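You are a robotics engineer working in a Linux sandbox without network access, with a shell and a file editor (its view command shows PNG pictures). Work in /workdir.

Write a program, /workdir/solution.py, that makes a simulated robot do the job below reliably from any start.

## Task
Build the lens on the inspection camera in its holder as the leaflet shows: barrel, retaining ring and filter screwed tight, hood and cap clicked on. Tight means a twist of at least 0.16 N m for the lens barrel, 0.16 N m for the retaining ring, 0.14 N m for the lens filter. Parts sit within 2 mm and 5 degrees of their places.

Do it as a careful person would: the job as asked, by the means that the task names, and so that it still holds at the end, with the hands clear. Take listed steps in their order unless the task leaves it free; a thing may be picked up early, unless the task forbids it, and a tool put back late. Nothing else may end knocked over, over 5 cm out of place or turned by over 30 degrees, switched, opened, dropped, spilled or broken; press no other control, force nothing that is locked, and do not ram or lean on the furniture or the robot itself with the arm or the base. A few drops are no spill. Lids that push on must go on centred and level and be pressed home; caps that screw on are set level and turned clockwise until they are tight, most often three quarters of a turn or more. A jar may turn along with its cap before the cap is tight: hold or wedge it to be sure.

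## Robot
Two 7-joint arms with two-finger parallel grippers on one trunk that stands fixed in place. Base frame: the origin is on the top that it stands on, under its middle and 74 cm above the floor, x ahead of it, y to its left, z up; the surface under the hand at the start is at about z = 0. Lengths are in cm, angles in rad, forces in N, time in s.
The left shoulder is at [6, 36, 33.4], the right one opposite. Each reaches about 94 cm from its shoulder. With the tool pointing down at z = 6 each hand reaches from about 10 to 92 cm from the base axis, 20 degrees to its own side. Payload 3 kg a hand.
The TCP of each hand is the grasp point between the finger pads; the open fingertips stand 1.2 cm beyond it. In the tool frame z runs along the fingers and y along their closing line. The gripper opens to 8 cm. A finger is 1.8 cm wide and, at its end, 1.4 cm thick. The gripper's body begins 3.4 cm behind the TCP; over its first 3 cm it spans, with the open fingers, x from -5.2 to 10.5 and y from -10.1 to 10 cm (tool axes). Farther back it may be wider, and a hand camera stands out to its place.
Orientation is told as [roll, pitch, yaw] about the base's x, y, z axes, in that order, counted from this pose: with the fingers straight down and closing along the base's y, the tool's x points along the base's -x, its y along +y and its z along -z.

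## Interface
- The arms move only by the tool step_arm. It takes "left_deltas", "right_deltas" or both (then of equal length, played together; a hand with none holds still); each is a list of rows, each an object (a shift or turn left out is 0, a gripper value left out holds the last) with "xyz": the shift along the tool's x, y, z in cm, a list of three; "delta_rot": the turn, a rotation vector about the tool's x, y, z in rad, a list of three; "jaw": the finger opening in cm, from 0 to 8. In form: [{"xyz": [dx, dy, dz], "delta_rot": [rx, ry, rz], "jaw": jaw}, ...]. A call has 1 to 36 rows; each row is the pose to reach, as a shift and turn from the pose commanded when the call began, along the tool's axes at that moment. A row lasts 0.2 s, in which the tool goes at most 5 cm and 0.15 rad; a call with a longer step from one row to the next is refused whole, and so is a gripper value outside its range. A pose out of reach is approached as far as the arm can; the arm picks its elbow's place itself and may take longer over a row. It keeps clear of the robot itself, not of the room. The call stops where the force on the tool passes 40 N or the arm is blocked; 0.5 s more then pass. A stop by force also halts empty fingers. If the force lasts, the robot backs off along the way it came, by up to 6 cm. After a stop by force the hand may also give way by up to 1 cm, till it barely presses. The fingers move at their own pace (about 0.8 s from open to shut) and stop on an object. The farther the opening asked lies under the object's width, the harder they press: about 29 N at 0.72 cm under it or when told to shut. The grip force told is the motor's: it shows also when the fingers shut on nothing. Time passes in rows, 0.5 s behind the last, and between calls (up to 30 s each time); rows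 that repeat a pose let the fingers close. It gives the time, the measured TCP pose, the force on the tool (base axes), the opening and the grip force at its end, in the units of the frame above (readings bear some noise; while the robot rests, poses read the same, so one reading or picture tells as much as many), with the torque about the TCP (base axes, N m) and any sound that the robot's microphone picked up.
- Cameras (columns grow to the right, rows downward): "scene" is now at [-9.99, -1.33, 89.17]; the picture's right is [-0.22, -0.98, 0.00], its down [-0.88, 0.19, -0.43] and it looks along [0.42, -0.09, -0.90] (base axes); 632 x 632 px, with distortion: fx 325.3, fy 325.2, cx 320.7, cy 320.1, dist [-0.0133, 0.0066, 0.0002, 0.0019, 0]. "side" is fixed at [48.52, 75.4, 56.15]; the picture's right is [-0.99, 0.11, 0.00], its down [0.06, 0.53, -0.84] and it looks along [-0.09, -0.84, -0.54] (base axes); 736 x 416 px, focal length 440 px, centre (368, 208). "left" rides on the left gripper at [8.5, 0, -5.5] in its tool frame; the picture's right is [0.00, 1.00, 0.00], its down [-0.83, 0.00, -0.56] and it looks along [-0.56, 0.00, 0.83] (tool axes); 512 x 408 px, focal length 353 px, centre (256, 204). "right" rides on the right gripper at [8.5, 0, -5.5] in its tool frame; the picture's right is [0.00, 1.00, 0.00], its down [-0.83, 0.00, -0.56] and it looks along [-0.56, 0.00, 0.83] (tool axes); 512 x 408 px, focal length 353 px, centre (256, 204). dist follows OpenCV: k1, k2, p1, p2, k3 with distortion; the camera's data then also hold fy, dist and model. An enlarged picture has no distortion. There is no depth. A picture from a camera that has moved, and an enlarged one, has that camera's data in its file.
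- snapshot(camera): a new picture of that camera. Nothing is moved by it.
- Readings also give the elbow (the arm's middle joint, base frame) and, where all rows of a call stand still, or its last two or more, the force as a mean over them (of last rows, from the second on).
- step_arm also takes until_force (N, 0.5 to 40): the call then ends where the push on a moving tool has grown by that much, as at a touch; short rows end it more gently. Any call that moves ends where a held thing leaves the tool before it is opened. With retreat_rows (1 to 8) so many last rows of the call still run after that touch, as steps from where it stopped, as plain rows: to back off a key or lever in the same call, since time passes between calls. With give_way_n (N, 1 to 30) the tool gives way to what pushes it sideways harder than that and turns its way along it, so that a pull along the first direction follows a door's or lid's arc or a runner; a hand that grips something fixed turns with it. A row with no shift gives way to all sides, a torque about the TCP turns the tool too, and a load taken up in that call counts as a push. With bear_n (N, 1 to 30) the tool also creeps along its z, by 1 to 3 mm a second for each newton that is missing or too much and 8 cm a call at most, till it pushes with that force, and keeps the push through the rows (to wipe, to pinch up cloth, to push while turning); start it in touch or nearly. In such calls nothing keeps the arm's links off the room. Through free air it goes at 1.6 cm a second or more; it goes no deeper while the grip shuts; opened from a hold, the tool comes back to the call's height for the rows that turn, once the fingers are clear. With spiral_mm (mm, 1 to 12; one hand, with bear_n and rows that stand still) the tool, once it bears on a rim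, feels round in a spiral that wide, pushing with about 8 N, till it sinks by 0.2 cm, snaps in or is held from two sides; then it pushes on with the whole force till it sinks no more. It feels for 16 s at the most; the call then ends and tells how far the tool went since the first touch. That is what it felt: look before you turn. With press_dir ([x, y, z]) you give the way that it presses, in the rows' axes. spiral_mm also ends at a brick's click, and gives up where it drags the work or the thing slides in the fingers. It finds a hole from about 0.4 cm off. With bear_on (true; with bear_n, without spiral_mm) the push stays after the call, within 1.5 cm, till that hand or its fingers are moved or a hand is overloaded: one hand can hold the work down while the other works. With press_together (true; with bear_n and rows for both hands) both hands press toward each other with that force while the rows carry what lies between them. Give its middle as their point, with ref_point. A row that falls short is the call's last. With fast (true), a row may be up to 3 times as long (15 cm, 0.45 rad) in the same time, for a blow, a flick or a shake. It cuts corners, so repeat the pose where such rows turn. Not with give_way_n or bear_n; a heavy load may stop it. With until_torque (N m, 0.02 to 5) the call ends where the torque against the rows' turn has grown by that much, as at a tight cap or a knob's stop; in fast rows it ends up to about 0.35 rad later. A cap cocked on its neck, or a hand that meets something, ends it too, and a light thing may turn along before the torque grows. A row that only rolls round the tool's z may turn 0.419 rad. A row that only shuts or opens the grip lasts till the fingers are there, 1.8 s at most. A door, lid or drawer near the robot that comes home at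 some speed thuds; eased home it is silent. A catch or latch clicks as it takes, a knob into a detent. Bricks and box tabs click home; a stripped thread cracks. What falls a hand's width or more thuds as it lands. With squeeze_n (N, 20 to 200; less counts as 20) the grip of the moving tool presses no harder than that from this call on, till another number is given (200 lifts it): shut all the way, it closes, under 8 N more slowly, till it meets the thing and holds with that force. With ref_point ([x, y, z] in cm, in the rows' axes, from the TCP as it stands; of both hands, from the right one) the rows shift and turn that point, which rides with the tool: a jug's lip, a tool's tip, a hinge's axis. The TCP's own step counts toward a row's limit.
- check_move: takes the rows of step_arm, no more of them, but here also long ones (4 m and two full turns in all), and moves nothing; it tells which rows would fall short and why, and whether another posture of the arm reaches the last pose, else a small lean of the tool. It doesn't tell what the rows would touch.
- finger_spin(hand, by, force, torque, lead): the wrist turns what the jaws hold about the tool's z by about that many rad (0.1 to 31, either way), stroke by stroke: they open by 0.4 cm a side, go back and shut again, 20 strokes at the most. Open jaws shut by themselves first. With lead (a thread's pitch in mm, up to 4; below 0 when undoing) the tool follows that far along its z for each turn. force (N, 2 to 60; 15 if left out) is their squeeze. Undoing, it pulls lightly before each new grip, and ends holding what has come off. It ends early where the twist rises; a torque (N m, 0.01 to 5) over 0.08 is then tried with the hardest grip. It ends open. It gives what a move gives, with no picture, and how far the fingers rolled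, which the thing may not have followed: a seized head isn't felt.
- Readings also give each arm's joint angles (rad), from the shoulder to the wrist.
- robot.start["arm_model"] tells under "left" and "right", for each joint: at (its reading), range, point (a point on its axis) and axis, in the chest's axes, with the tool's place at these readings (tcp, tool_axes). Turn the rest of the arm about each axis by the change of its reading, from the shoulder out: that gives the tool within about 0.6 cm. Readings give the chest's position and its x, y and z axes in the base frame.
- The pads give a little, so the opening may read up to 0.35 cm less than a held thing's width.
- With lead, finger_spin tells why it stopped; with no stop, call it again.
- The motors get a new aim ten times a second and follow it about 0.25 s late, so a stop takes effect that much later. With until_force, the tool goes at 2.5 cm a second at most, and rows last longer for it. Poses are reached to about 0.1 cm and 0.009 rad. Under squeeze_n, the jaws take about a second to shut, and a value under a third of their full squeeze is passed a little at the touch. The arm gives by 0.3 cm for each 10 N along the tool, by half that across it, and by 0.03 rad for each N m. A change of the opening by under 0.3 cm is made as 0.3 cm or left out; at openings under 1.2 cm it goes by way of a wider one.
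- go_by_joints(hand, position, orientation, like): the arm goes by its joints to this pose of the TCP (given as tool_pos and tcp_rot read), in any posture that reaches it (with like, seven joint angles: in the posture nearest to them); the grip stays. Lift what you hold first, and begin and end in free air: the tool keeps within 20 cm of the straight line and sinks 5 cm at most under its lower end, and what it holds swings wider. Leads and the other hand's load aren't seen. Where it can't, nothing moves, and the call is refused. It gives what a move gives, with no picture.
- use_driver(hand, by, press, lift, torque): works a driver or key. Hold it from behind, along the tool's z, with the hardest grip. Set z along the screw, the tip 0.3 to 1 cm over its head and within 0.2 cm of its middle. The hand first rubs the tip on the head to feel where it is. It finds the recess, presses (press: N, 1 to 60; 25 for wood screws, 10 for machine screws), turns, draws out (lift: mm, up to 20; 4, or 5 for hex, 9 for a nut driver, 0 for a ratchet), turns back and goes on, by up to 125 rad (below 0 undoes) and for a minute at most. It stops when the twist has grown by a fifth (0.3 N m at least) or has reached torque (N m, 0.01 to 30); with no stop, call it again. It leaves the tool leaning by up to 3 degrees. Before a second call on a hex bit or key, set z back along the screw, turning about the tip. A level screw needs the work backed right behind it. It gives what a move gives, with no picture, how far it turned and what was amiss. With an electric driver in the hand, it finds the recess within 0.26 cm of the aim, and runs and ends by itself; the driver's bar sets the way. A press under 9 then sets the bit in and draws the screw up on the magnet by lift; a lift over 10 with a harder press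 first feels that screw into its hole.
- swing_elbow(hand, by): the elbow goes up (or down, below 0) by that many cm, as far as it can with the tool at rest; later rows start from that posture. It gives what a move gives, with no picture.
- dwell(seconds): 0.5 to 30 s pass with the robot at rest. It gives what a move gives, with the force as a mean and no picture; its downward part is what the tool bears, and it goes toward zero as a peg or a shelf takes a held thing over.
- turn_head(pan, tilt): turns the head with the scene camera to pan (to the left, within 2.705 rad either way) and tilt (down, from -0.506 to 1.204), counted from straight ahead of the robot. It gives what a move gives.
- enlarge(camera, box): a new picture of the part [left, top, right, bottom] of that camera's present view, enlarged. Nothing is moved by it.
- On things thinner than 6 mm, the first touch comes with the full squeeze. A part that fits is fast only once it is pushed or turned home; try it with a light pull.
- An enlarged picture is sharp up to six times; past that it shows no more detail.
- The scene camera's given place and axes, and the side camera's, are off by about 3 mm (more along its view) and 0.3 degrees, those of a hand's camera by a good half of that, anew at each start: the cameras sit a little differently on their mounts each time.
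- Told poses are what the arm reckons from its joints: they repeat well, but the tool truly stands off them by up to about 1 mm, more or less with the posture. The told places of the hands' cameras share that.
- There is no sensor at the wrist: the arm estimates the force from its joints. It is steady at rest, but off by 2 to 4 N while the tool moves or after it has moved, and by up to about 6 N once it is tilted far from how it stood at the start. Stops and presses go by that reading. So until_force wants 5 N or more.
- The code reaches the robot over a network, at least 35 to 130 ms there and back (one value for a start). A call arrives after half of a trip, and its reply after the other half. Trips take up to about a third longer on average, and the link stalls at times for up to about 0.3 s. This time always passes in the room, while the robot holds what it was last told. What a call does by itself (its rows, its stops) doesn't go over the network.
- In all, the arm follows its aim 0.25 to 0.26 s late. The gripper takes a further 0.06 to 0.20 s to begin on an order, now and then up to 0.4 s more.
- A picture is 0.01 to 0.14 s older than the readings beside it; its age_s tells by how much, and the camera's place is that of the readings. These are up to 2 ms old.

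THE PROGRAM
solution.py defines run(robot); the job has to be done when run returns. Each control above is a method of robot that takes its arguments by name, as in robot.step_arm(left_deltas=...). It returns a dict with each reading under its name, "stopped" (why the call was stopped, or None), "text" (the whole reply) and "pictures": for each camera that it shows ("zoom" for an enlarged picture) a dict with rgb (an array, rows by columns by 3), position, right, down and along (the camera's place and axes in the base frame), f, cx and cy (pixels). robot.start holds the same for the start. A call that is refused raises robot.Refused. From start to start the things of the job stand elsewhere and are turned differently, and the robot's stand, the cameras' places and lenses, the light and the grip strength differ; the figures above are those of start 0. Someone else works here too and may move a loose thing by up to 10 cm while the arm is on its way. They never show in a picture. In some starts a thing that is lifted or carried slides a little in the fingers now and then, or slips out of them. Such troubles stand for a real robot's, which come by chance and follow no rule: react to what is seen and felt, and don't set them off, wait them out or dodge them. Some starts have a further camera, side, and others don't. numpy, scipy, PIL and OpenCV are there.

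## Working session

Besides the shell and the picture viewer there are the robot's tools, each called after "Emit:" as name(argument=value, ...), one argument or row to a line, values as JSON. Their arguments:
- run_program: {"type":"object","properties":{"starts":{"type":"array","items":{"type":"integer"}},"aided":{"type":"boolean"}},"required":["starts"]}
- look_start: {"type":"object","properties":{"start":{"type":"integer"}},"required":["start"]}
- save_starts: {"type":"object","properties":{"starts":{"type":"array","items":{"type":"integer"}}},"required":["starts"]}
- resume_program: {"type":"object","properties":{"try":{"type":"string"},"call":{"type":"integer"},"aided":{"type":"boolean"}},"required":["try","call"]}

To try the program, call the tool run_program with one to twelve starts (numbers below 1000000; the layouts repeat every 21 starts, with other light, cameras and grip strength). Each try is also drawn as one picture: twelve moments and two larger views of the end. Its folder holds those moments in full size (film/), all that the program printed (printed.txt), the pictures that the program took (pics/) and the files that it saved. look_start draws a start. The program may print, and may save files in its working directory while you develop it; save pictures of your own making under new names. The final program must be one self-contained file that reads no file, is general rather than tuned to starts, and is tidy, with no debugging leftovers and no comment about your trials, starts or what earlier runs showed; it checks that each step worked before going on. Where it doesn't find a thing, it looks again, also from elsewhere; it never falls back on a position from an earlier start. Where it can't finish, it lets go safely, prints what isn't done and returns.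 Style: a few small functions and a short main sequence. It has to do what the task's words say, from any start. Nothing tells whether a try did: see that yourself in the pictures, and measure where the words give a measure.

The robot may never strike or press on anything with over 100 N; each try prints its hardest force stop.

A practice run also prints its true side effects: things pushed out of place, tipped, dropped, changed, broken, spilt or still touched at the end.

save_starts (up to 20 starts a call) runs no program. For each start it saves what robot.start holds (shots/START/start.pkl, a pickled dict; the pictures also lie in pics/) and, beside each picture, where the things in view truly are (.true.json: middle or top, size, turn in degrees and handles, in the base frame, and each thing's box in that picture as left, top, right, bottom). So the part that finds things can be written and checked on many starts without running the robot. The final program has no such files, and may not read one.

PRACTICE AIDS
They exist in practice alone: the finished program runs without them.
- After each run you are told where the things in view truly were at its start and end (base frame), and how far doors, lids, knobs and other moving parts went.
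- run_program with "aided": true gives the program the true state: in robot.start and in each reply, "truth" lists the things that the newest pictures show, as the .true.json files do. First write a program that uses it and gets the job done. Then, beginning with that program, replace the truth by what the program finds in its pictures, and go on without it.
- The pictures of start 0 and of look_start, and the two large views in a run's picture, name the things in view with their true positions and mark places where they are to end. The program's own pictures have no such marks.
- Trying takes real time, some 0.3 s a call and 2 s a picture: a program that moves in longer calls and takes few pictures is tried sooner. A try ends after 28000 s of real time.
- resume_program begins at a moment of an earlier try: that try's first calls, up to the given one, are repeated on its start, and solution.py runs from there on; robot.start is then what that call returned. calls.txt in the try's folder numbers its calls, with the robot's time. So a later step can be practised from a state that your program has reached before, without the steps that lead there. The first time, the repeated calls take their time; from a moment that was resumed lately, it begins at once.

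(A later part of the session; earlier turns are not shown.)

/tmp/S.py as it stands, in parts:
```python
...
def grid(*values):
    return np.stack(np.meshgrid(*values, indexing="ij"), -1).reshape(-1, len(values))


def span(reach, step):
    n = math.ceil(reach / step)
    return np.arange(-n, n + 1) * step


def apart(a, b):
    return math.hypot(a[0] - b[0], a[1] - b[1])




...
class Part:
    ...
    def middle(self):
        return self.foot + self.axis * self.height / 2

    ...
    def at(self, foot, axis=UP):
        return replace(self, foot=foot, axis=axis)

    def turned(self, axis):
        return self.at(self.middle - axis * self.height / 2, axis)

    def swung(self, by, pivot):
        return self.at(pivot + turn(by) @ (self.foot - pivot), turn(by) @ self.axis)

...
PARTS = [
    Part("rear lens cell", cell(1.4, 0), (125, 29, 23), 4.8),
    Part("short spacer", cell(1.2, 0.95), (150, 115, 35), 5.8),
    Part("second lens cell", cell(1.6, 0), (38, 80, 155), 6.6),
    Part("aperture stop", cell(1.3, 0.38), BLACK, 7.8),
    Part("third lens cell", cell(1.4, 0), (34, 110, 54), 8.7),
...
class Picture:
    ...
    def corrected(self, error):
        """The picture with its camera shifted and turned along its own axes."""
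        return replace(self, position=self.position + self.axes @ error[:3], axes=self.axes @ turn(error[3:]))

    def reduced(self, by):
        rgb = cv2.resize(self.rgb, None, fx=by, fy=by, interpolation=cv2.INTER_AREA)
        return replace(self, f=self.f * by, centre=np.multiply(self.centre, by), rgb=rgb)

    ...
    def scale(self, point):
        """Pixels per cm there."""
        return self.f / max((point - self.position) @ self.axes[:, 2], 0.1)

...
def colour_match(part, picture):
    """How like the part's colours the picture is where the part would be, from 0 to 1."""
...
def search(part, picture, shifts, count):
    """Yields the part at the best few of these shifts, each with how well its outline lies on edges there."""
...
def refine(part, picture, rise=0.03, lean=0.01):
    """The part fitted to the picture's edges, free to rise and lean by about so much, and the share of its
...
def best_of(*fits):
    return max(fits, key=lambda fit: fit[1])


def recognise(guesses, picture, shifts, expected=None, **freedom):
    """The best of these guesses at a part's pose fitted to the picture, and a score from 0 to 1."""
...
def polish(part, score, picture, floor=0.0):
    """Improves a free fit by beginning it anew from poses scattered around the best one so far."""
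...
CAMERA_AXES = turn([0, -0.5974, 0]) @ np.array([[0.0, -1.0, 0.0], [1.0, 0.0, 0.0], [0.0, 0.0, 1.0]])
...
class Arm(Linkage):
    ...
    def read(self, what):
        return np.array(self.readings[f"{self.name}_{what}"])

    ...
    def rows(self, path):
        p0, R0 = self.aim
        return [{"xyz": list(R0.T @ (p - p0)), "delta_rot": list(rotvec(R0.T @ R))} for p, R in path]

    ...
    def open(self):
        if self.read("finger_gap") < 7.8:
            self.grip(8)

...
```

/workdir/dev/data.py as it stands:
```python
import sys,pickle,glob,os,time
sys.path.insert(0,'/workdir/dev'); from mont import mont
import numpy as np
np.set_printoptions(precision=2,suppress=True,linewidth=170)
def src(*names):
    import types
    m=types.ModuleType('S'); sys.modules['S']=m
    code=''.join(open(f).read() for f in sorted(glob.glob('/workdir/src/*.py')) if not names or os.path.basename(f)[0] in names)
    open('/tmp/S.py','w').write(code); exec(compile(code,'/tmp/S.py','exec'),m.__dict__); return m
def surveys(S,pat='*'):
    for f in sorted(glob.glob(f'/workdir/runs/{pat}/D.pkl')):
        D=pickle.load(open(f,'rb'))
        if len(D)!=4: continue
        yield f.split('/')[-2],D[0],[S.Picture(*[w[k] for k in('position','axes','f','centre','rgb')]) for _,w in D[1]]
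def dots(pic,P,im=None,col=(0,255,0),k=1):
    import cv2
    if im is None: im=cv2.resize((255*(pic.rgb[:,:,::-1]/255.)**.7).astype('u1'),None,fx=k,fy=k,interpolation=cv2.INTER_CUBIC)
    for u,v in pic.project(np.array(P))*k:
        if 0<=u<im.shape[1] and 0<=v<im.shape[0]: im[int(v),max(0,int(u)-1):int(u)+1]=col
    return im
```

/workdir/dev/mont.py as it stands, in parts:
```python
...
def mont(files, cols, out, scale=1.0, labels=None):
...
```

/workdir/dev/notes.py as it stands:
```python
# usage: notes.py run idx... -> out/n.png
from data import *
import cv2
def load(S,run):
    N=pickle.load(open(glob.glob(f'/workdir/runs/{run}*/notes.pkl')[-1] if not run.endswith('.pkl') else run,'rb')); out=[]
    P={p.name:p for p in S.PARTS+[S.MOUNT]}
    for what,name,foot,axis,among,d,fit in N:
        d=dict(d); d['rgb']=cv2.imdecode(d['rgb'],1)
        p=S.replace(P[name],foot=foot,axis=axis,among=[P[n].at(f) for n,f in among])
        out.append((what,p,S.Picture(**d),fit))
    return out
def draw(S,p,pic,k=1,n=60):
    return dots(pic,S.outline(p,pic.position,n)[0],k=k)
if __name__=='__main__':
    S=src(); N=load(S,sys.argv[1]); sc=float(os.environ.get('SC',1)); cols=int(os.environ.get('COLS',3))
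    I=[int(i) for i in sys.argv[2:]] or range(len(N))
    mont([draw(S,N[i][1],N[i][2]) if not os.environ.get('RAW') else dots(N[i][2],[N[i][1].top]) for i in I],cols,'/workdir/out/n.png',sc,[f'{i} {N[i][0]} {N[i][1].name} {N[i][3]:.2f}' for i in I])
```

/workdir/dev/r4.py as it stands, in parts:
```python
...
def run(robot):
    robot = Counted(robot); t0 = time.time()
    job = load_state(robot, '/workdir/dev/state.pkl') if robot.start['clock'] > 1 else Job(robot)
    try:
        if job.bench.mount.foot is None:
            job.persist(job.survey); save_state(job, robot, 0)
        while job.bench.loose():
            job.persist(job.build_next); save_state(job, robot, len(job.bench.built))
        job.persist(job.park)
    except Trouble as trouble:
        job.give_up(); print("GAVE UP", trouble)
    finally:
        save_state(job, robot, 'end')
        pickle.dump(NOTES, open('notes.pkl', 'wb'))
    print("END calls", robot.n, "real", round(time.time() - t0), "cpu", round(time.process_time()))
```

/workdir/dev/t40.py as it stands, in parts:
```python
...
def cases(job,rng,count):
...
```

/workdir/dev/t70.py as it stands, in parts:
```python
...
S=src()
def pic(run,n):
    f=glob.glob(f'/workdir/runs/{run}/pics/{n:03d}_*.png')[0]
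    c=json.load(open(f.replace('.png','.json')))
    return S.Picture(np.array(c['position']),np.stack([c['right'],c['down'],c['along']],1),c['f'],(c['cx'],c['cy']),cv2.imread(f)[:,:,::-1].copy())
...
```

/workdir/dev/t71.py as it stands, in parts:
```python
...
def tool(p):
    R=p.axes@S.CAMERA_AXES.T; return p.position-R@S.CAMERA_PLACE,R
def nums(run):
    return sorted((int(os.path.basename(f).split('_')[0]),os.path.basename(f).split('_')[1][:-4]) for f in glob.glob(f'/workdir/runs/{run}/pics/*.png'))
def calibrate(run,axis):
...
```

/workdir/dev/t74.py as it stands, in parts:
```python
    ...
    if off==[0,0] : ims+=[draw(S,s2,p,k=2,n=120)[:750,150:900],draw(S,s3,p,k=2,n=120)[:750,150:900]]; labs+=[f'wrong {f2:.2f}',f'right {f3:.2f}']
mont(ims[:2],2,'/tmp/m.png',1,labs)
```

```bash
cd /workdir/dev && cat > t75.py <<'EOF'
# collects (held, entry) picture pairs of the unaided batch with a calibration
from t71 import *
import sys
AX={1000:(30.8,7.2),1001:(30.8,-2.8),1002:(30.8,-12.8),1003:(30.8,7.2),1004:(30.8,-7.8),1005:(30.8,2.2),1006:(30.8,2.2),1007:(25.8,-7.8),1008:(30.8,-12.8),1009:(30.8,7.2),1010:(30.8,7.2),1011:(30.8,7.2)}
out={}
for s,axis in AX.items():
    run=f'049_start{s}'; C=calibrate(run,axis); N=nums(run); zs={n for n,k in N if k=='zoom'}; pairs=[]
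    for n in sorted(zs):
        if n+1 in zs and n-1 not in zs and n+2 not in zs and n>200:
            t,R=tool(pic(run,n))
            if 4<S.apart(t,axis)<6.5 and t[2]<22 and R[2,2]<-0.8 and (n-1,'left') not in N and (n-1,'right') not in N:
                nxt=min(z for z in zs if z>n+1); pairs.append((n,t,tool(pic(run,nxt))[0]))
    out[s]=(C,pairs); print(s,len(C),[(n,round(t[2],1),round(S.apart(t2,axis),2)) for n,t,t2 in pairs],flush=True)
pickle.dump(out,open('pairs049.pkl','wb'))
EOF
python3 t75.py | sed 's/np.float64//g'
```

```text
1000 2 [(276, (8.4), 0.08), (303, (9.5), 0.05), (332, (10.2), 0.09), (393, (11.4), 0.08), (429, (12.4), 0.14), (460, (13.4), 0.15), (489, (14.7), 0.18), (549, (21.4), 0.23), (587, (16.1), 0.1), (616, (15.9), 0.08), (647, (17.1), 0.11), (706, (15.9), 0.09), (858, (16.7), 0.14), (891, (18.7), 0.12), (926, (20.1), 0.16)]
1001 2 [(241, (8.5), 0.18), (317, (9.4), 0.21), (348, (10.3), 0.07), (377, (11.5), 0.08), (411, (12.4), 0.21), (439, (13.5), 0.09), (467, (14.8), 0.07), (566, (21.5), 0.2), (628, (16.1), 0.15), (656, (15.9), 0.04), (683, (17.2), 0.21), (760, (15.9), 0.09), (799, (16.7), 0.08), (833, (18.6), 0.12), (866, (20.1), 0.05)]
1002 2 [(384, (8.4), 0.1), (413, (9.4), 0.1), (442, (10.2), 0.06), (469, (11.5), 0.06), (498, (12.4), 0.01), (529, (13.3), 0.07), (587, (14.8), 0.04), (674, (21.4), 0.14), (711, (16.1), 0.06), (739, (15.9), 0.05), (766, (17.2), 0.05), (798, (15.8), 0.04), (832, (16.6), 0.06), (894, (18.7), 0.04), (928, (20.0), 0.05)]
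1003 2 [(239, (8.5), 0.11), (266, (9.6), 0.02), (303, (10.2), 0.1), (334, (11.4), 0.11), (389, (12.3), 0.2), (419, (13.4), 0.18), (450, (14.7), 0.21), (542, (21.4), 0.24), (579, (16.0), 0.05), (612, (15.9), 0.02), (650, (16.0), 0.07), (682, (17.2), 0.09), (713, (15.8), 0.05), (748, (16.7), 0.1), (782, (18.6), 0.04), (819, (20.1), 0.11)]
1004 2 [(251, (8.5), 0.15), (281, (9.4), 0.07), (315, (10.3), 0.06), (345, (11.5), 0.05), (404, (12.3), 0.11), (569, (13.5), 0.22), (602, (14.8), 0.25), (688, (21.5), 0.36), (727, (16.1), 0.09), (789, (15.9), 0.07), (819, (17.3), 0.05), (849, (15.9), 0.06), (887, (16.6), 0.08), (919, (18.8), 0.06), (956, (20.0), 0.11)]
1005 2 [(330, (8.5), 0.02), (359, (9.6), 0.04), (397, (10.3), 0.14), (430, (11.5), 0.11), (508, (12.5), 0.03), (538, (13.4), 0.16), (571, (14.9), 0.06), (634, (21.4), 0.14), (783, (16.2), 0.04), (836, (16.0), 0.09), (872, (17.3), 0.06), (926, (15.9), 0.05), (989, (16.7), 0.06), (1021, (18.7), 0.04), (1055, (20.0), 0.05)]
1006 2 [(269, (8.5), 0.07), (300, (9.4), 0.03), (330, (10.3), 0.11), (391, (11.5), 0.11), (420, (12.4), 0.08), (451, (13.4), 0.17), (482, (14.7), 0.17), (545, (21.4), 0.15), (582, (16.1), 0.07), (615, (15.9), 0.2), (658, (15.9), 0.09), (688, (17.2), 0.38), (737, (17.2), 0.05), (767, (15.9), 0.42)]
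1007 2 [(251, (8.5), 0.04), (459, (9.5), 0.03), (635, (10.3), 0.09), (665, (11.6), 0.05), (694, (12.4), 0.24), (726, (13.4), 0.12), (758, (14.9), 0.31), (818, (21.4), 0.44), (887, (16.2), 0.15), (917, (15.9), 0.08), (947, (17.2), 0.05), (987, (16.0), 0.09), (1021, (16.7), 0.16)]
1008 2 [(245, (8.4), 0.02), (277, (9.6), 0.1), (315, (10.3), 0.11), (342, (11.6), 0.13), (375, (12.3), 0.13), (413, (13.4), 0.07), (444, (14.9), 0.08), (500, (21.4), 0.14), (568, (16.1), 0.12), (623, (15.9), 0.13), (687, (15.9), 0.03), (724, (16.6), 0.2), (758, (18.7), 0.08), (795, (20.1), 0.06)]
1009 2 [(388, (8.4), 0.11), (421, (9.5), 0.08), (448, (10.3), 0.04), (478, (11.5), 0.16), (507, (12.4), 0.11), (536, (13.4), 0.05), (569, (14.8), 0.15), (784, (21.4), 0.22), (817, (16.1), 0.1), (850, (15.9), 0.15), (880, (17.2), 0.12), (1027, (15.9), 0.15), (1060, (16.6), 0.17), (1096, (18.7), 0.18), (1137, (20.0), 0.06)]
1010 2 [(240, (8.4), 0.07), (305, (9.5), 0.1), (340, (10.2), 0.11), (373, (11.4), 0.02), (406, (12.4), 0.02), (433, (13.4), 0.05), (463, (14.7), 0.06), (550, (21.4), 0.02), (584, (16.1), 0.07), (620, (15.8), 0.07), (650, (17.2), 0.1), (680, (15.9), 0.1), (721, (16.6), 0.04), (756, (18.7), 0.09), (821, (20.1), 0.03)]
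1011 2 [(246, (8.4), 0.17), (274, (9.5), 0.19), (303, (10.2), 0.12), (333, (11.4), 0.17), (394, (12.4), 0.09), (429, (13.4), 0.22), (460, (14.7), 0.14), (575, (21.4), 0.1), (612, (16.1), 0.09), (667, (15.9), 0.13), (696, (17.2), 0.14), (725, (15.9), 0.07), (762, (16.8), 0.1), (796, (18.7), 0.16), (833, (20.1), 0.05)]
```

```bash
cd /workdir/dev && cat > t76.py <<'EOF'
from t71 import *
import notes
D=pickle.load(open('pairs049.pkl','rb')); cases=[]
for s,(C,pairs) in D.items():
    run=f'049_start{s}'
    idx=[i for i,(n,t,_) in enumerate(pairs) if t[2]>21][0]
    for n,t,_ in pairs[idx+1:]:
        z=t[2]; k=None
        cases.append((s,n,z,C))
def built_for(top,k): return [q.at(np.array([*top[:2],q.seat])) for q in S.PARTS[:k]]
def front_of(built,i): return S.replace(built[i],patch=None,among=[q for q in built if q is not built[i]])
G=S.grid(S.span(.5,.05),S.span(.5,.05),[0])
last={}
for s,n,z,C in cases:
    prev=last.get(s,[]); 
    if z<16.4 and not any(v>17 for v in prev): k=8 if not prev else 9
    elif 17<z<17.6: k=10
    elif z<16.4: k=11
    else: continue
    last[s]=prev+[z]; rows=[]
    for err,top in C:
        p=pic(f'049_start{s}',n+1).corrected(err); B=built_for(top,k); b=front_of(B,7); c=front_of(B,6)
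        loc,fl=S.refine(b,p,rise=0,lean=0.004); fl*=S.colour_match(loc,p)
        rows.append((S.apart(loc.top,b.top),p,b,c,loc,fl))
    _,p,b,c,loc,fl=min(rows,key=lambda r:r[0])
    far=G[np.linalg.norm(G,axis=1)>0.25]
    alts=[]
    for g,_ in S.search(b,p.reduced(min(1,13/p.scale(b.middle))),far,6):
        q,f=S.refine(g,p,rise=0,lean=0.004)
        if S.apart(q.top,loc.top)>0.12: alts.append(f*S.colour_match(q,p))
    cs,fc=S.recognise([c],p,G,c,rise=0,lean=0.004); calts=[]
    for g,_ in S.search(c,p.reduced(min(1,13/p.scale(c.middle))),far,6):
        q,f=S.refine(g,p,rise=0,lean=0.004)
        if S.apart(q.top,cs.top)>0.12: calts.append(f*S.colour_match(q,p))
    b2,f2=S.refine(b.at(b.foot+cs.foot-c.foot),p,rise=0,lean=0.004)
    print(s,n,k,f'barrel {fl:.2f} off {S.apart(loc.top,b.top):.2f} false {max(alts+[0]):.2f} | cell {fc:.2f} off {S.apart(cs.top,loc.top):.2f} false {max(calts+[0]):.2f} | two-step diff {S.apart(b2.top,loc.top):.3f}',flush=True)
EOF
python3 t76.py
```

```text
1000 587 8 barrel 0.64 off 0.01 false 0.33 | cell 0.89 off 0.07 false 0.33 | two-step diff 0.011
1000 616 9 barrel 0.66 off 0.00 false 0.39 | cell 0.91 off 0.06 false 0.30 | two-step diff 0.001
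1000 647 10 barrel 0.58 off 0.02 false 0.34 | cell 0.86 off 0.11 false 0.31 | two-step diff 0.008
1000 706 11 barrel 0.49 off 0.02 false 0.36 | cell 0.87 off 0.11 false 0.35 | two-step diff 0.031
1001 628 8 barrel 0.42 off 0.02 false 0.35 | cell 0.46 off 0.06 false 0.39 | two-step diff 0.016
1001 656 9 barrel 0.25 off 0.02 false 0.40 | cell 0.37 off 0.20 false 0.35 | two-step diff 0.182
1001 683 10 barrel 0.25 off 0.01 false 0.32 | cell 0.41 off 0.36 false 0.41 | two-step diff 0.333
1001 760 11 barrel 0.42 off 0.03 false 0.35 | cell 0.66 off 0.12 false 0.38 | two-step diff 0.058
1002 711 8 barrel 0.56 off 0.01 false 0.38 | cell 0.83 off 0.03 false 0.32 | two-step diff 0.001
1002 739 9 barrel 0.64 off 0.01 false 0.30 | cell 0.87 off 0.04 false 0.31 | two-step diff 0.000
1002 766 10 barrel 0.56 off 0.03 false 0.39 | cell 0.84 off 0.06 false 0.34 | two-step diff 0.009
1002 798 11 barrel 0.48 off 0.03 false 0.37 | cell 0.88 off 0.04 false 0.29 | two-step diff 0.009
1003 579 8 barrel 0.56 off 0.01 false 0.41 | cell 0.76 off 0.08 false 0.34 | two-step diff 0.002
1003 612 9 barrel 0.62 off 0.02 false 0.28 | cell 0.73 off 0.09 false 0.31 | two-step diff 0.006
1003 650 9 barrel 0.60 off 0.03 false 0.29 | cell 0.80 off 0.10 false 0.45 | two-step diff 0.018
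1003 682 10 barrel 0.34 off 0.01 false 0.34 | cell 0.91 off 0.09 false 0.32 | two-step diff 0.108
1003 713 11 barrel 0.45 off 0.02 false 0.41 | cell 0.79 off 0.07 false 0.35 | two-step diff 0.014
1004 727 8 barrel 0.53 off 0.05 false 0.39 | cell 0.71 off 0.05 false 0.37 | two-step diff 0.003
1004 789 9 barrel 0.55 off 0.02 false 0.31 | cell 0.84 off 0.05 false 0.33 | two-step diff 0.001
1004 819 10 barrel 0.53 off 0.03 false 0.38 | cell 0.61 off 0.07 false 0.40 | two-step diff 0.009
1004 849 11 barrel 0.54 off 0.01 false 0.34 | cell 0.64 off 0.09 false 0.36 | two-step diff 0.047
1005 783 8 barrel 0.70 off 0.01 false 0.32 | cell 0.78 off 0.04 false 0.23 | two-step diff 0.001
1005 836 9 barrel 0.68 off 0.02 false 0.33 | cell 0.79 off 0.09 false 0.39 | two-step diff 0.000
1005 872 10 barrel 0.33 off 0.03 false 0.49 | cell 0.65 off 0.22 false 0.35 | two-step diff 0.272
1005 926 11 barrel 0.59 off 0.02 false 0.44 | cell 0.83 off 0.10 false 0.37 | two-step diff 0.034
1006 582 8 barrel 0.40 off 0.01 false 0.34 | cell 0.79 off 0.06 false 0.35 | two-step diff 0.008
1006 615 9 barrel 0.43 off 0.01 false 0.28 | cell 0.84 off 0.01 false 0.39 | two-step diff 0.004
1006 658 9 barrel 0.53 off 0.03 false 0.32 | cell 0.37 off 0.10 false 0.04 | two-step diff 0.013
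1006 688 10 barrel 0.35 off 0.03 false 0.28 | cell 0.80 off 0.10 false 0.29 | two-step diff 0.039
1006 737 10 barrel 0.50 off 0.03 false 0.36 | cell 0.06 off 0.25 false 0.02 | two-step diff 0.237
1006 767 11 barrel 0.46 off 0.02 false 0.43 | cell 0.73 off 0.08 false 0.31 | two-step diff 0.010
1007 887 8 barrel 0.56 off 0.01 false 0.36 | cell 0.94 off 0.03 false 0.37 | two-step diff 0.004
1007 917 9 barrel 0.60 off 0.01 false 0.29 | cell 0.90 off 0.04 false 0.40 | two-step diff 0.007
1007 947 10 barrel 0.52 off 0.03 false 0.34 | cell 0.90 off 0.02 false 0.38 | two-step diff 0.004
1007 987 11 barrel 0.65 off 0.02 false 0.34 | cell 0.86 off 0.02 false 0.40 | two-step diff 0.001
1008 568 8 barrel 0.34 off 0.02 false 0.41 | cell 0.39 off 0.30 false 0.43 | two-step diff 0.277
1008 623 9 barrel 0.29 off 0.01 false 0.54 | cell 0.43 off 0.32 false 0.16 | two-step diff 0.276
1008 687 9 barrel 0.49 off 0.03 false 0.38 | cell 0.89 off 0.03 false 0.39 | two-step diff 0.003
1009 817 8 barrel 0.19 off 0.03 false 0.42 | cell 0.41 off 0.39 false 0.36 | two-step diff 0.330
1009 850 9 barrel 0.55 off 0.02 false 0.29 | cell 0.80 off 0.06 false 0.38 | two-step diff 0.029
1009 880 10 barrel 0.54 off 0.03 false 0.35 | cell 0.86 off 0.07 false 0.41 | two-step diff 0.039
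1009 1027 11 barrel 0.51 off 0.03 false 0.34 | cell 0.25 off 0.15 false 0.11 | two-step diff 0.095
1010 584 8 barrel 0.21 off 0.02 false 0.51 | cell 0.79 off 0.11 false 0.41 | two-step diff 0.158
1010 620 9 barrel 0.49 off 0.03 false 0.37 | cell 0.74 off 0.09 false 0.40 | two-step diff 0.020
1010 650 10 barrel 0.44 off 0.04 false 0.39 | cell 0.78 off 0.07 false 0.40 | two-step diff 0.028
1010 680 11 barrel 0.55 off 0.02 false 0.41 | cell 0.73 off 0.05 false 0.40 | two-step diff 0.000
1011 612 8 barrel 0.25 off 0.03 false 0.35 | cell 0.44 off 0.27 false 0.37 | two-step diff 0.301
1011 667 9 barrel 0.30 off 0.02 false 0.48 | cell 0.41 off 0.27 false 0.36 | two-step diff 0.306
1011 696 10 barrel 0.50 off 0.04 false 0.32 | cell 0.87 off 0.10 false 0.29 | two-step diff 0.004
1011 725 11 barrel 0.48 off 0.01 false 0.35 | cell 0.87 off 0.10 false 0.36 | two-step diff 0.037
```

```bash
cd /workdir/dev && sed -i 's/min(rows,key=lambda r:r\[0\])/max(rows,key=lambda r:r[5]-2*r[0])/' t76.py && python3 t76.py | awk '{ if ($5/$9 < 1.45 || $17>0.04 || $12/$16<1.6) print}'
```

```text
1000 587 8 barrel 0.64 off 0.01 false 0.33 | cell 0.89 off 0.07 false 0.33 | two-step diff 0.011
1000 616 9 barrel 0.66 off 0.00 false 0.39 | cell 0.91 off 0.06 false 0.30 | two-step diff 0.001
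1000 647 10 barrel 0.58 off 0.02 false 0.34 | cell 0.86 off 0.11 false 0.31 | two-step diff 0.008
1000 706 11 barrel 0.49 off 0.02 false 0.36 | cell 0.87 off 0.11 false 0.35 | two-step diff 0.031
1001 628 8 barrel 0.42 off 0.02 false 0.35 | cell 0.46 off 0.06 false 0.39 | two-step diff 0.016
1001 656 9 barrel 0.50 off 0.03 false 0.33 | cell 0.69 off 0.05 false 0.38 | two-step diff 0.004
1001 683 10 barrel 0.33 off 0.03 false 0.30 | cell 0.70 off 0.09 false 0.37 | two-step diff 0.052
1001 760 11 barrel 0.42 off 0.03 false 0.35 | cell 0.66 off 0.12 false 0.38 | two-step diff 0.058
1002 711 8 barrel 0.56 off 0.01 false 0.38 | cell 0.83 off 0.03 false 0.32 | two-step diff 0.001
1002 739 9 barrel 0.64 off 0.01 false 0.30 | cell 0.87 off 0.04 false 0.31 | two-step diff 0.000
1002 766 10 barrel 0.56 off 0.03 false 0.39 | cell 0.84 off 0.06 false 0.34 | two-step diff 0.009
1002 798 11 barrel 0.48 off 0.03 false 0.37 | cell 0.88 off 0.04 false 0.29 | two-step diff 0.009
1003 579 8 barrel 0.56 off 0.01 false 0.41 | cell 0.76 off 0.08 false 0.34 | two-step diff 0.002
1003 612 9 barrel 0.62 off 0.02 false 0.28 | cell 0.73 off 0.09 false 0.31 | two-step diff 0.006
1003 650 9 barrel 0.60 off 0.03 false 0.29 | cell 0.80 off 0.10 false 0.45 | two-step diff 0.018
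1003 682 10 barrel 0.56 off 0.02 false 0.29 | cell 0.83 off 0.10 false 0.31 | two-step diff 0.035
1003 713 11 barrel 0.45 off 0.02 false 0.41 | cell 0.79 off 0.07 false 0.35 | two-step diff 0.014
1004 727 8 barrel 0.53 off 0.05 false 0.39 | cell 0.71 off 0.05 false 0.37 | two-step diff 0.003
1004 789 9 barrel 0.55 off 0.02 false 0.31 | cell 0.84 off 0.05 false 0.33 | two-step diff 0.001
1004 819 10 barrel 0.53 off 0.03 false 0.38 | cell 0.61 off 0.07 false 0.40 | two-step diff 0.009
1004 849 11 barrel 0.54 off 0.01 false 0.34 | cell 0.64 off 0.09 false 0.36 | two-step diff 0.047
1005 783 8 barrel 0.70 off 0.01 false 0.32 | cell 0.78 off 0.04 false 0.23 | two-step diff 0.001
1005 836 9 barrel 0.68 off 0.02 false 0.33 | cell 0.79 off 0.09 false 0.39 | two-step diff 0.000
1005 872 10 barrel 0.64 off 0.03 false 0.37 | cell 0.81 off 0.09 false 0.36 | two-step diff 0.008
1005 926 11 barrel 0.59 off 0.02 false 0.44 | cell 0.83 off 0.10 false 0.37 | two-step diff 0.034
1006 582 8 barrel 0.40 off 0.01 false 0.34 | cell 0.79 off 0.06 false 0.35 | two-step diff 0.008
1006 615 9 barrel 0.43 off 0.01 false 0.28 | cell 0.84 off 0.01 false 0.39 | two-step diff 0.004
1006 658 9 barrel 0.53 off 0.03 false 0.32 | cell 0.37 off 0.10 false 0.04 | two-step diff 0.013
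1006 688 10 barrel 0.35 off 0.03 false 0.28 | cell 0.80 off 0.10 false 0.29 | two-step diff 0.039
1006 737 10 barrel 0.50 off 0.03 false 0.36 | cell 0.06 off 0.25 false 0.02 | two-step diff 0.237
1006 767 11 barrel 0.46 off 0.02 false 0.43 | cell 0.73 off 0.08 false 0.31 | two-step diff 0.010
1007 887 8 barrel 0.68 off 0.07 false 0.33 | cell 0.76 off 0.03 false 0.32 | two-step diff 0.000
1007 917 9 barrel 0.60 off 0.01 false 0.29 | cell 0.90 off 0.04 false 0.40 | two-step diff 0.007
1007 947 10 barrel 0.66 off 0.10 false 0.34 | cell 0.78 off 0.03 false 0.38 | two-step diff 0.003
1007 987 11 barrel 0.65 off 0.02 false 0.34 | cell 0.86 off 0.02 false 0.40 | two-step diff 0.001
1008 568 8 barrel 0.65 off 0.04 false 0.37 | cell 0.73 off 0.03 false 0.36 | two-step diff 0.001
1008 623 9 barrel 0.66 off 0.02 false 0.38 | cell 0.77 off 0.02 false 0.18 | two-step diff 0.002
1008 687 9 barrel 0.49 off 0.03 false 0.38 | cell 0.89 off 0.03 false 0.39 | two-step diff 0.003
1009 817 8 barrel 0.52 off 0.03 false 0.34 | cell 0.85 off 0.04 false 0.34 | two-step diff 0.032
1009 850 9 barrel 0.55 off 0.02 false 0.29 | cell 0.80 off 0.06 false 0.38 | two-step diff 0.029
1009 880 10 barrel 0.54 off 0.03 false 0.35 | cell 0.86 off 0.07 false 0.41 | two-step diff 0.039
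1009 1027 11 barrel 0.51 off 0.03 false 0.34 | cell 0.25 off 0.15 false 0.11 | two-step diff 0.095
1010 584 8 barrel 0.48 off 0.03 false 0.36 | cell 0.77 off 0.05 false 0.33 | two-step diff 0.005
1010 620 9 barrel 0.49 off 0.03 false 0.37 | cell 0.74 off 0.09 false 0.40 | two-step diff 0.020
1010 650 10 barrel 0.44 off 0.04 false 0.39 | cell 0.78 off 0.07 false 0.40 | two-step diff 0.028
1010 680 11 barrel 0.55 off 0.02 false 0.41 | cell 0.73 off 0.05 false 0.40 | two-step diff 0.000
1011 612 8 barrel 0.60 off 0.04 false 0.35 | cell 0.76 off 0.07 false 0.33 | two-step diff 0.000
1011 667 9 barrel 0.48 off 0.03 false 0.33 | cell 0.75 off 0.07 false 0.34 | two-step diff 0.001
1011 696 10 barrel 0.50 off 0.04 false 0.32 | cell 0.87 off 0.10 false 0.29 | two-step diff 0.004
1011 725 11 barrel 0.48 off 0.01 false 0.35 | cell 0.87 off 0.10 false 0.36 | two-step diff 0.037
```

```bash
cd /workdir/dev && cat > t77.py <<'EOF'
from t71 import *
D=pickle.load(open('pairs049.pkl','rb')); ims=[];labs=[]
for s,n,k in ((1003,612,9),(1003,650,9),(1006,615,9),(1006,658,9),(1006,688,10),(1008,623,9)):
    run=f'049_start{s}'; C=D[s][0]; part=S.PARTS[k]; res=[]
    for err,top in C:
        p=pic(run,n); t,R=tool(p); p=p.corrected(err)
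        g=part.at(t-np.array([0,0,1.2+part.grip]))
        seen,fit=S.recognise([g],p,S.grid(S.span(.3,.1),S.span(.1,.1),[0])@R.T,g,lean=0.03)
        guesses=[g.swung(R[:,1]*lean,t) for lean in S.span(0.5,0.1)]
        free=S.recognise(guesses,p,S.grid(S.span(1.2,.1),[0],S.span(1.2,.1))@R.T,**S.LOOSELY)
        slid,better=S.best_of(S.polish(*free,p),S.polish(seen,fit,p))
        doubt = fit * np.linalg.norm(slid.axis - g.axis) + 0.08 * np.linalg.norm(slid.foot - g.foot)
        print(s,n,' held',round(fit,2),R.T@(seen.foot-t),R.T@seen.axis,'free',round(better,2),R.T@(slid.foot-t),R.T@slid.axis, better>1.25*fit+doubt)
        res.append((abs((R.T@(seen.foot-t))[1]),seen,slid,p,fit,better))
    _,seen,slid,p,fit,better=min(res,key=lambda r:r[0])
    ims+= [draw(S,seen,p),draw(S,slid,p)]; labs+=[f'{s} {n} held {fit:.2f}',f'free {better:.2f}']
mont(ims,4,'/tmp/m.png',0.8,labs)
EOF
python3 t77.py
```

```text
1003 612  held 0.58 [0.033 0.001 1.677] [ 0.029 -0.002 -1.   ] free 0.62 [0.051 0.002 1.66 ] [ 0.028 -0.003 -1.   ] False
1003 612  held 0.56 [-0.1    0.006  1.669] [ 0.026 -0.002 -1.   ] free 0.62 [-0.078  0.007  1.649] [ 0.024 -0.003 -1.   ] False
1003 650  held 0.57 [ 0.128 -0.001  1.683] [ 0.025 -0.001 -1.   ] free 0.59 [0.082 0.026 1.739] [ 0.022 -0.017 -1.   ] False
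1003 650  held 0.58 [-0.014  0.012  1.684] [ 0.022 -0.005 -1.   ] free 0.59 [-0.043  0.03   1.725] [ 0.018 -0.016 -1.   ] False
1006 615  held 0.37 [0.011 0.022 1.67 ] [ 0.035 -0.009 -0.999] free 0.48 [-0.101  0.063  1.762] [ 0.039 -0.016 -0.999] False
1006 615  held 0.38 [-0.04   0.004  1.678] [ 0.026  0.005 -1.   ] free 0.48 [-0.217  0.074  1.827] [ 0.032 -0.014 -0.999] False
1006 658  held 0.57 [-0.002 -0.002  1.649] [ 0.026  0.006 -1.   ] free 0.64 [0.034 0.005 1.617] [ 0.025  0.002 -1.   ] False
1006 658  held 0.63 [-0.096  0.02   1.695] [ 0.017  0.002 -1.   ] free 0.64 [-0.091  0.02   1.691] [ 0.017  0.002 -1.   ] False
1006 688  held 0.56 [ 0.037 -0.013  2.949] [ 0.023  0.005 -1.   ] free 0.64 [ 0.058 -0.011  2.911] [ 0.028  0.005 -1.   ] False
1006 688  held 0.63 [-0.041  0.009  2.983] [ 0.009  0.001 -1.   ] free 0.63 [-0.053 -0.001  2.979] [ 0.02  0.01 -1.  ] False
1008 623  held 0.53 [-0.349 -0.005  1.702] [ 0.024  0.027 -0.999] free 0.65 [-0.21   0.065  1.561] [ 0.024 -0.005 -1.   ] False
1008 623  held 0.61 [-0.055  0.009  1.671] [ 0.025 -0.007 -1.   ] free 0.65 [-0.028  0.002  1.647] [ 0.023 -0.005 -1.   ] False
```

View /tmp/m.png

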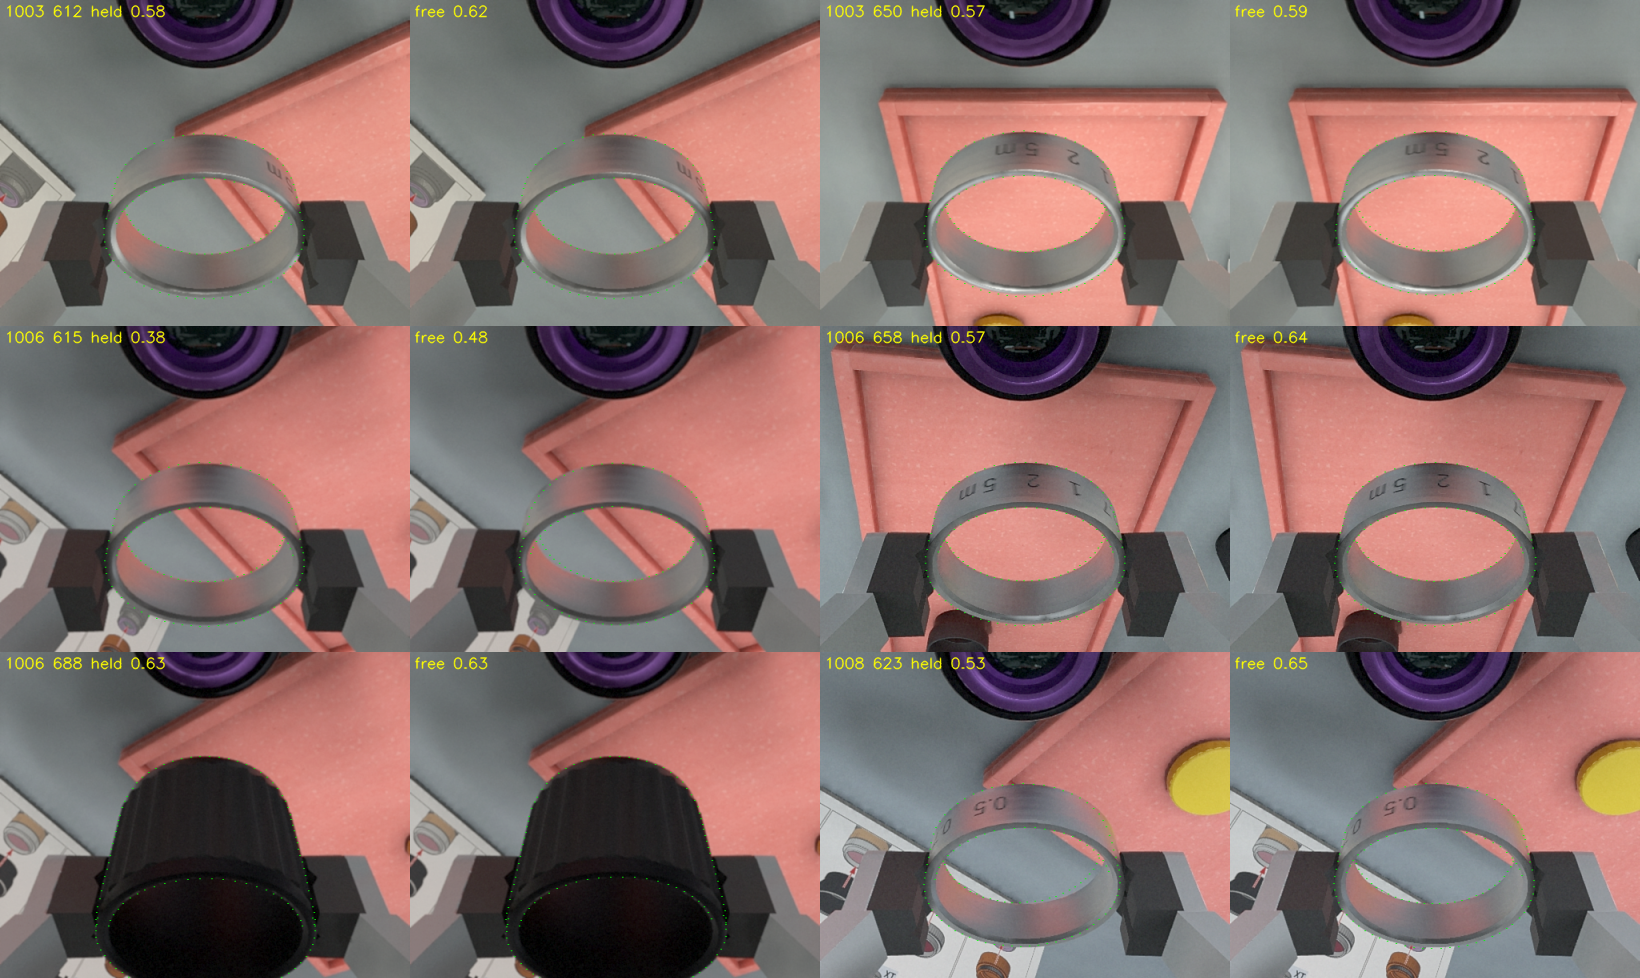

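```bash
cd /workdir/dev && cat > t78.py <<'EOF'
from data import *
import re,collections,notes
S=src(); D=collections.defaultdict(list)
num=lambda s:np.array([float(v) for v in s.replace(',',' ').split()])
for f in sorted(glob.glob('/workdir/runs/04[3-8]*/log.txt')):
    run=f.split('/')[-2]
    try: N=pickle.load(open(f.replace('log.txt','notes.pkl'),'rb'))
    except Exception: continue
    L=open(f).read().split('\n'); held=None
    for i,l in enumerate(L):
        m=re.match(r"\s+\[(\d+)\] (held|top) (.*?) [\d.]+ \[.*true \[(.*?)\] \[(.*?)\] (\d+) seen",l)
        if not m: continue
        what,name,foot,axis,among,d,fit=N[int(m[1])]
        part=[p for p in S.PARTS if p.name==name][0]; R=d['axes']@S.CAMERA_AXES.T
        if what=='held' and not part.tall:
            import cv2
            d=dict(d); d['rgb']=cv2.imdecode(d['rgb'],1); p=S.Picture(**d)
            q=part.at(foot,axis)
            if int(m[6])<=1 and axis[2]>0.99:
                q,_=S.refine(q.turned(-R[:,2]),p,lean=0)
                held=(name,R.T@np.r_[q.middle[:2]-num(m[4]),0],q.foot[2]-num(m[5])[0],(R.T@axis)[0],int(m[1]))
        elif what=='top' and held and held[4]==int(m[1])-1:
            top=R.T@np.r_[(foot+axis*part.height/2)[:2]-num(m[4]),0]
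            D[held[0]].append((*(held[1]-top)[:2],held[2],held[3],*held[1][:2]))
for k,v in D.items():
    v=np.array(v); print(f'{k:18s}',len(v),'miss x,y, dz, lean, held x,y: mean',v.mean(0).round(3),'sd',v.std(0).round(3))
EOF
sed -i 's/precision=2/precision=3/' data.py; python3 t78.py
```

```text
Traceback (most recent call last):
  File "/workdir/dev/t78.py", line 13, in <module>
    what,name,foot,axis,among,d,fit=N[int(m[1])]
                                    ~^^^^^^^^^^^
IndexError: list index out of range
```

```bash
cd /workdir/dev && sed -i 's/        if not m: continue/        if not m or int(m[1])>=len(N): continue/' t78.py; python3 t78.py
```

```text
short spacer       20 miss x,y, dz, lean, held x,y: mean [ 0.008 -0.009  0.036 -0.001  0.03   0.01 ] sd [0.044 0.037 0.034 0.005 0.069 0.048]
second lens cell   20 miss x,y, dz, lean, held x,y: mean [ 0.019 -0.013  0.021 -0.001  0.035  0.001] sd [0.04  0.049 0.034 0.006 0.057 0.053]
aperture stop      20 miss x,y, dz, lean, held x,y: mean [-0.03  -0.006  0.025  0.01   0.012  0.   ] sd [0.04  0.039 0.049 0.007 0.058 0.055]
third lens cell    20 miss x,y, dz, lean, held x,y: mean [ 0.017 -0.008  0.035  0.004  0.043  0.002] sd [0.057 0.037 0.048 0.01  0.067 0.055]
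long spacer        20 miss x,y, dz, lean, held x,y: mean [ 0.02  -0.021  0.044  0.004  0.061  0.012] sd [0.045 0.032 0.032 0.006 0.057 0.061]
front lens cell    20 miss x,y, dz, lean, held x,y: mean [-0.023  0.005  0.024 -0.003  0.011  0.011] sd [0.042 0.037 0.047 0.004 0.064 0.035]
iris ring          15 miss x,y, dz, lean, held x,y: mean [-0.019  0.005  0.035  0.03  -0.014  0.002] sd [0.037 0.032 0.025 0.009 0.061 0.046]
scale ring         15 miss x,y, dz, lean, held x,y: mean [0.002 0.006 0.054 0.024 0.027 0.011] sd [0.051 0.037 0.041 0.004 0.067 0.043]
focus ring         15 miss x,y, dz, lean, held x,y: mean [-0.014  0.022  0.052  0.015  0.003  0.019] sd [0.04  0.038 0.025 0.006 0.053 0.048]
retaining ring     15 miss x,y, dz, lean, held x,y: mean [-0.058  0.003 -0.029  0.032 -0.046  0.012] sd [0.034 0.043 0.039 0.013 0.041 0.049]
lens filter        15 miss x,y, dz, lean, held x,y: mean [-0.094 -0.016 -0.03  -0.012 -0.091 -0.012] sd [0.038 0.031 0.035 0.008 0.061 0.04 ]
lens hood          13 miss x,y, dz, lean, held x,y: mean [-0.041  0.007  0.007  0.009 -0.039 -0.001] sd [0.034 0.045 0.05  0.008 0.056 0.037]
dust cap           13 miss x,y, dz, lean, held x,y: mean [-0.044 -0.022 -0.027  0.001 -0.044 -0.025] sd [0.026 0.034 0.044 0.005 0.069 0.062]
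```

```bash
cd /workdir && sed -n 190,212p src/g_job.py; grep -h "held lens filter" runs/04[4-6]*/log.txt | cut -c1-260 | head -14; grep -h "held retaining" runs/04[4-6]*/log.txt | cut -c1-260 | head -6
```

```text
        arm.rise(2.5)
        return arm, awkward

    def examine(self, arm):
        """Measures how the load sits in the fingers, in which it may have slid."""
        if not arm.holds():
            raise Trouble(f"the {arm.load.name} has slipped out")
        part, (p, R) = arm.carried(), arm.pose()
        picture = arm.picture(part.middle, max(part.radius, part.height / 2) + 1.7)
        seen, fit = recognise([part], picture, grid(span(0.3, 0.1), span(0.1, 0.1), [0]) @ R.T, part, lean=0.03)
        guesses = [part.swung(R[:, 1] * lean, p) for lean in span(0.5, 0.1)]
        free = recognise(guesses, picture, grid(span(1.2, 0.1), [0], span(1.2, 0.1)) @ R.T, **LOOSELY)
        slid, better = best_of(polish(*free, picture), polish(seen, fit, picture))
        note(picture, seen, "held", fit, R.T @ (seen.foot - part.foot), np.degrees(R.T @ (seen.axis - part.axis)), "| free", better, R.T @ (slid.foot - part.foot), np.degrees(R.T @ (slid.axis - part.axis)), "gap", arm.read("finger_gap"))  #dev
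        doubt = fit * np.linalg.norm(slid.axis - part.axis) + 0.08 * np.linalg.norm(slid.foot - part.foot)
        if better > 1.25 * fit + doubt:                     # the greater the change, the plainer it has to show
            seen, fit = slid, better
        if not part.tall and seen.axis @ part.axis > math.cos(deg(3.5)):    # a picture does not tell so slight a lean
            seen, _ = refine(seen.turned(part.axis), picture, lean=0)
        if fit > 0.2:
            arm.hold(seen)

    def put_down(self, arm):
  [87] held lens filter 0.62 [-0.06 -0.    0.04] [-0.68 -0.    0.01] | free 0.63 [-0.07 -0.    0.05] [-0.62  0.07  0.01] gap 4.65 | true [33.3, 11.5] [15.2, 16.7] 0 seen [33.44 11.56] 15.22
  [136] held lens filter 0.31 [ 0.   -0.02  0.02] [-0.65 -0.09  0.  ] | free 0.57 [-0.07 -0.01  0.08] [1.37 0.61 0.02] gap 4.62 | true [33.7, 1.3] [15.1, 16.5] 0 seen [33.71  1.26] 15.11
  [82] held lens filter 0.62 [0.04 0.01 0.03] [-1.33  0.28  0.25] | free 0.63 [0.03 0.01 0.04] [-1.27  0.28  0.24] gap 4.61 | true [22.7, -37.5] [2.5, 3.9] 0 seen [ 22.63 -37.54] 2.48
  [83] held lens filter 0.57 [-0.07 -0.01 -0.02] [ 0.4   0.24 -0.07] | free 0.6 [-0.1  -0.01  0.01] [ 0.88  0.17 -0.15] gap 4.61 | true [36.0, -37.9] [2.8, 4.2] 0 seen [ 35.99 -37.99] 2.81
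  [86] held lens filter 0.6 [ 0.01  0.03 -0.01] [-0.49  0.57  0.01] | free 0.66 [ 0.03  0.03 -0.03] [-0.61  0.42  0.01] gap 4.59 | true [33.8, 1.1] [15.2, 16.7] 0 seen [33.84  1.11] 15.24
  [103] held lens filter 0.63 [-0.08  0.04  0.03] [-1.55 -0.18  0.31] | free 0.63 [-0.09  0.04  0.04] [-1.55 -0.13  0.3 ] gap 4.6 | true [11.2, -20.9] [2.5, 3.9] 0 seen [ 11.17 -20.86] 2.47
  [104] held lens filter 0.57 [ 0.18 -0.03 -0.02] [-1.61 -0.02  0.32] | free 0.61 [ 0.05 -0.03  0.02] [-0.21 -0.13  0.04] gap 4.6 | true [29.9, -19.8] [2.8, 4.2] 0 seen [ 29.93 -19.81] 2.73
  [107] held lens filter 0.62 [-0.02 -0.01  0.02] [-0.84 -0.04  0.01] | free 0.63 [-0.02 -0.01  0.02] [-0.82 -0.03  0.01] gap 4.62 | true [34.1, 3.5] [15.2, 16.6] 0 seen [34.1   3.54] 15.2
  [90] held lens filter 0.52 [-0.11 -0.03  0.02] [-1.7  -0.02  0.03] | free 0.64 [-0.1  -0.02 -0.04] [-0.59 -0.24  0.01] gap 4.64 | true [33.3, 11.6] [15.3, 16.7] 0 seen [33.32 11.67] 15.21
  [96] held lens filter 0.59 [-0.02 -0.08  0.08] [-0.74  0.19  0.  ] | free 0.61 [-0.06 -0.08  0.11] [-0.57  0.23  0.  ] gap 4.59 | true [34.4, -9.3] [15.2, 16.6] 0 seen [34.43 -9.3 ] 15.17
  [91] held lens filter 0.52 [ 0.02 -0.01  0.05] [-0.92  0.26  0.01] | free 0.53 [-0.01 -0.01  0.07] [-0.78  0.28  0.01] gap 4.58 | true [33.8, 1.2] [15.2, 16.6] 0 seen [33.9   1.28] 15.21
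  [86] held lens filter 0.41 [-0.01 -0.04  0.01] [-0.55  0.02  0.  ] | free 0.45 [ 0.01 -0.06 -0.  ] [-0.63  0.3   0.  ] gap 4.62 | true [33.2, 11.5] [15.2, 16.7] 0 seen [33.22 11.47] 15.21
  [88] held lens filter 0.59 [-0.04 -0.02  0.03] [-0.83 -0.13  0.  ] | free 0.61 [-0.04 -0.01  0.03] [-0.81 -0.23  0.  ] gap 4.59 | true [34.1, -4.0] [15.2, 16.6] 1 seen [34.15 -3.97] 15.18
  [102] held lens filter 0.55 [0.02 0.01 0.02] [0.05 0.73 0.04] | free 0.55 [0.03 0.02 0.02] [-0.12  0.63 -0.08] gap 4.62 | true [25.5, -33.6] [3.3, 4.7] 0 seen [ 25.46 -33.68] 3.31
  [82] held retaining ring 0.45 [-0.12  0.02  0.04] [ 2.23 -0.41  0.04] | free 0.49 [-0.23  0.08  0.16] [ 1.77 -1.55  0.05] gap 4.59 | true [33.3, 11.5] [14.1, 16.2] 1 seen [33.41 11.56] 14.15
  [131] held retaining ring 0.5 [0.06 0.03 0.  ] [ 1.86 -0.15  0.03] | free 0.51 [0.04 0.03 0.02] [ 1.86 -0.17  0.03] gap 4.62 | true [33.6, 1.1] [14.2, 16.3] 0 seen [33.6   1.13] 14.25
  [77] held retaining ring 0.45 [0.09 0.02 0.02] [ 2.48 -0.34  0.05] | free 0.52 [ 0.18 -0.   -0.06] [ 1.18 -0.22  0.01] gap 4.61 | true [33.6, 1.1] [14.2, 16.2] 0 seen [33.61  1.12] 14.24
  [98] held retaining ring 0.43 [-0.07 -0.05  0.03] [ 1.81 -0.85  0.03] | free 0.45 [-0.64 -0.16  0.42] [ 1.9  -2.54  0.08] gap 4.62 | true [33.2, 11.6] [14.2, 16.3] 1 seen [33.19 11.66] 14.25
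  [81] held retaining ring 0.56 [-0.04 -0.03 -0.02] [0.38 0.27 0.25] | free 0.56 [-0.04 -0.03 -0.02] [0.38 0.27 0.25] gap 4.64 | true [24.5, -41.3] [2.5, 4.5] 0 seen [ 24.46 -41.3 ] 2.48
  [82] held retaining ring 0.5 [ 0.06  0.02 -0.01] [1.73 0.67 1.18] | free 0.56 [-0.12 -0.04 -0.07] [6.73 1.96 5.2 ] gap 4.64 | true [35.9, -44.1] [2.0, 3.9] 0 seen [ 35.87 -44.03] 2.04
```

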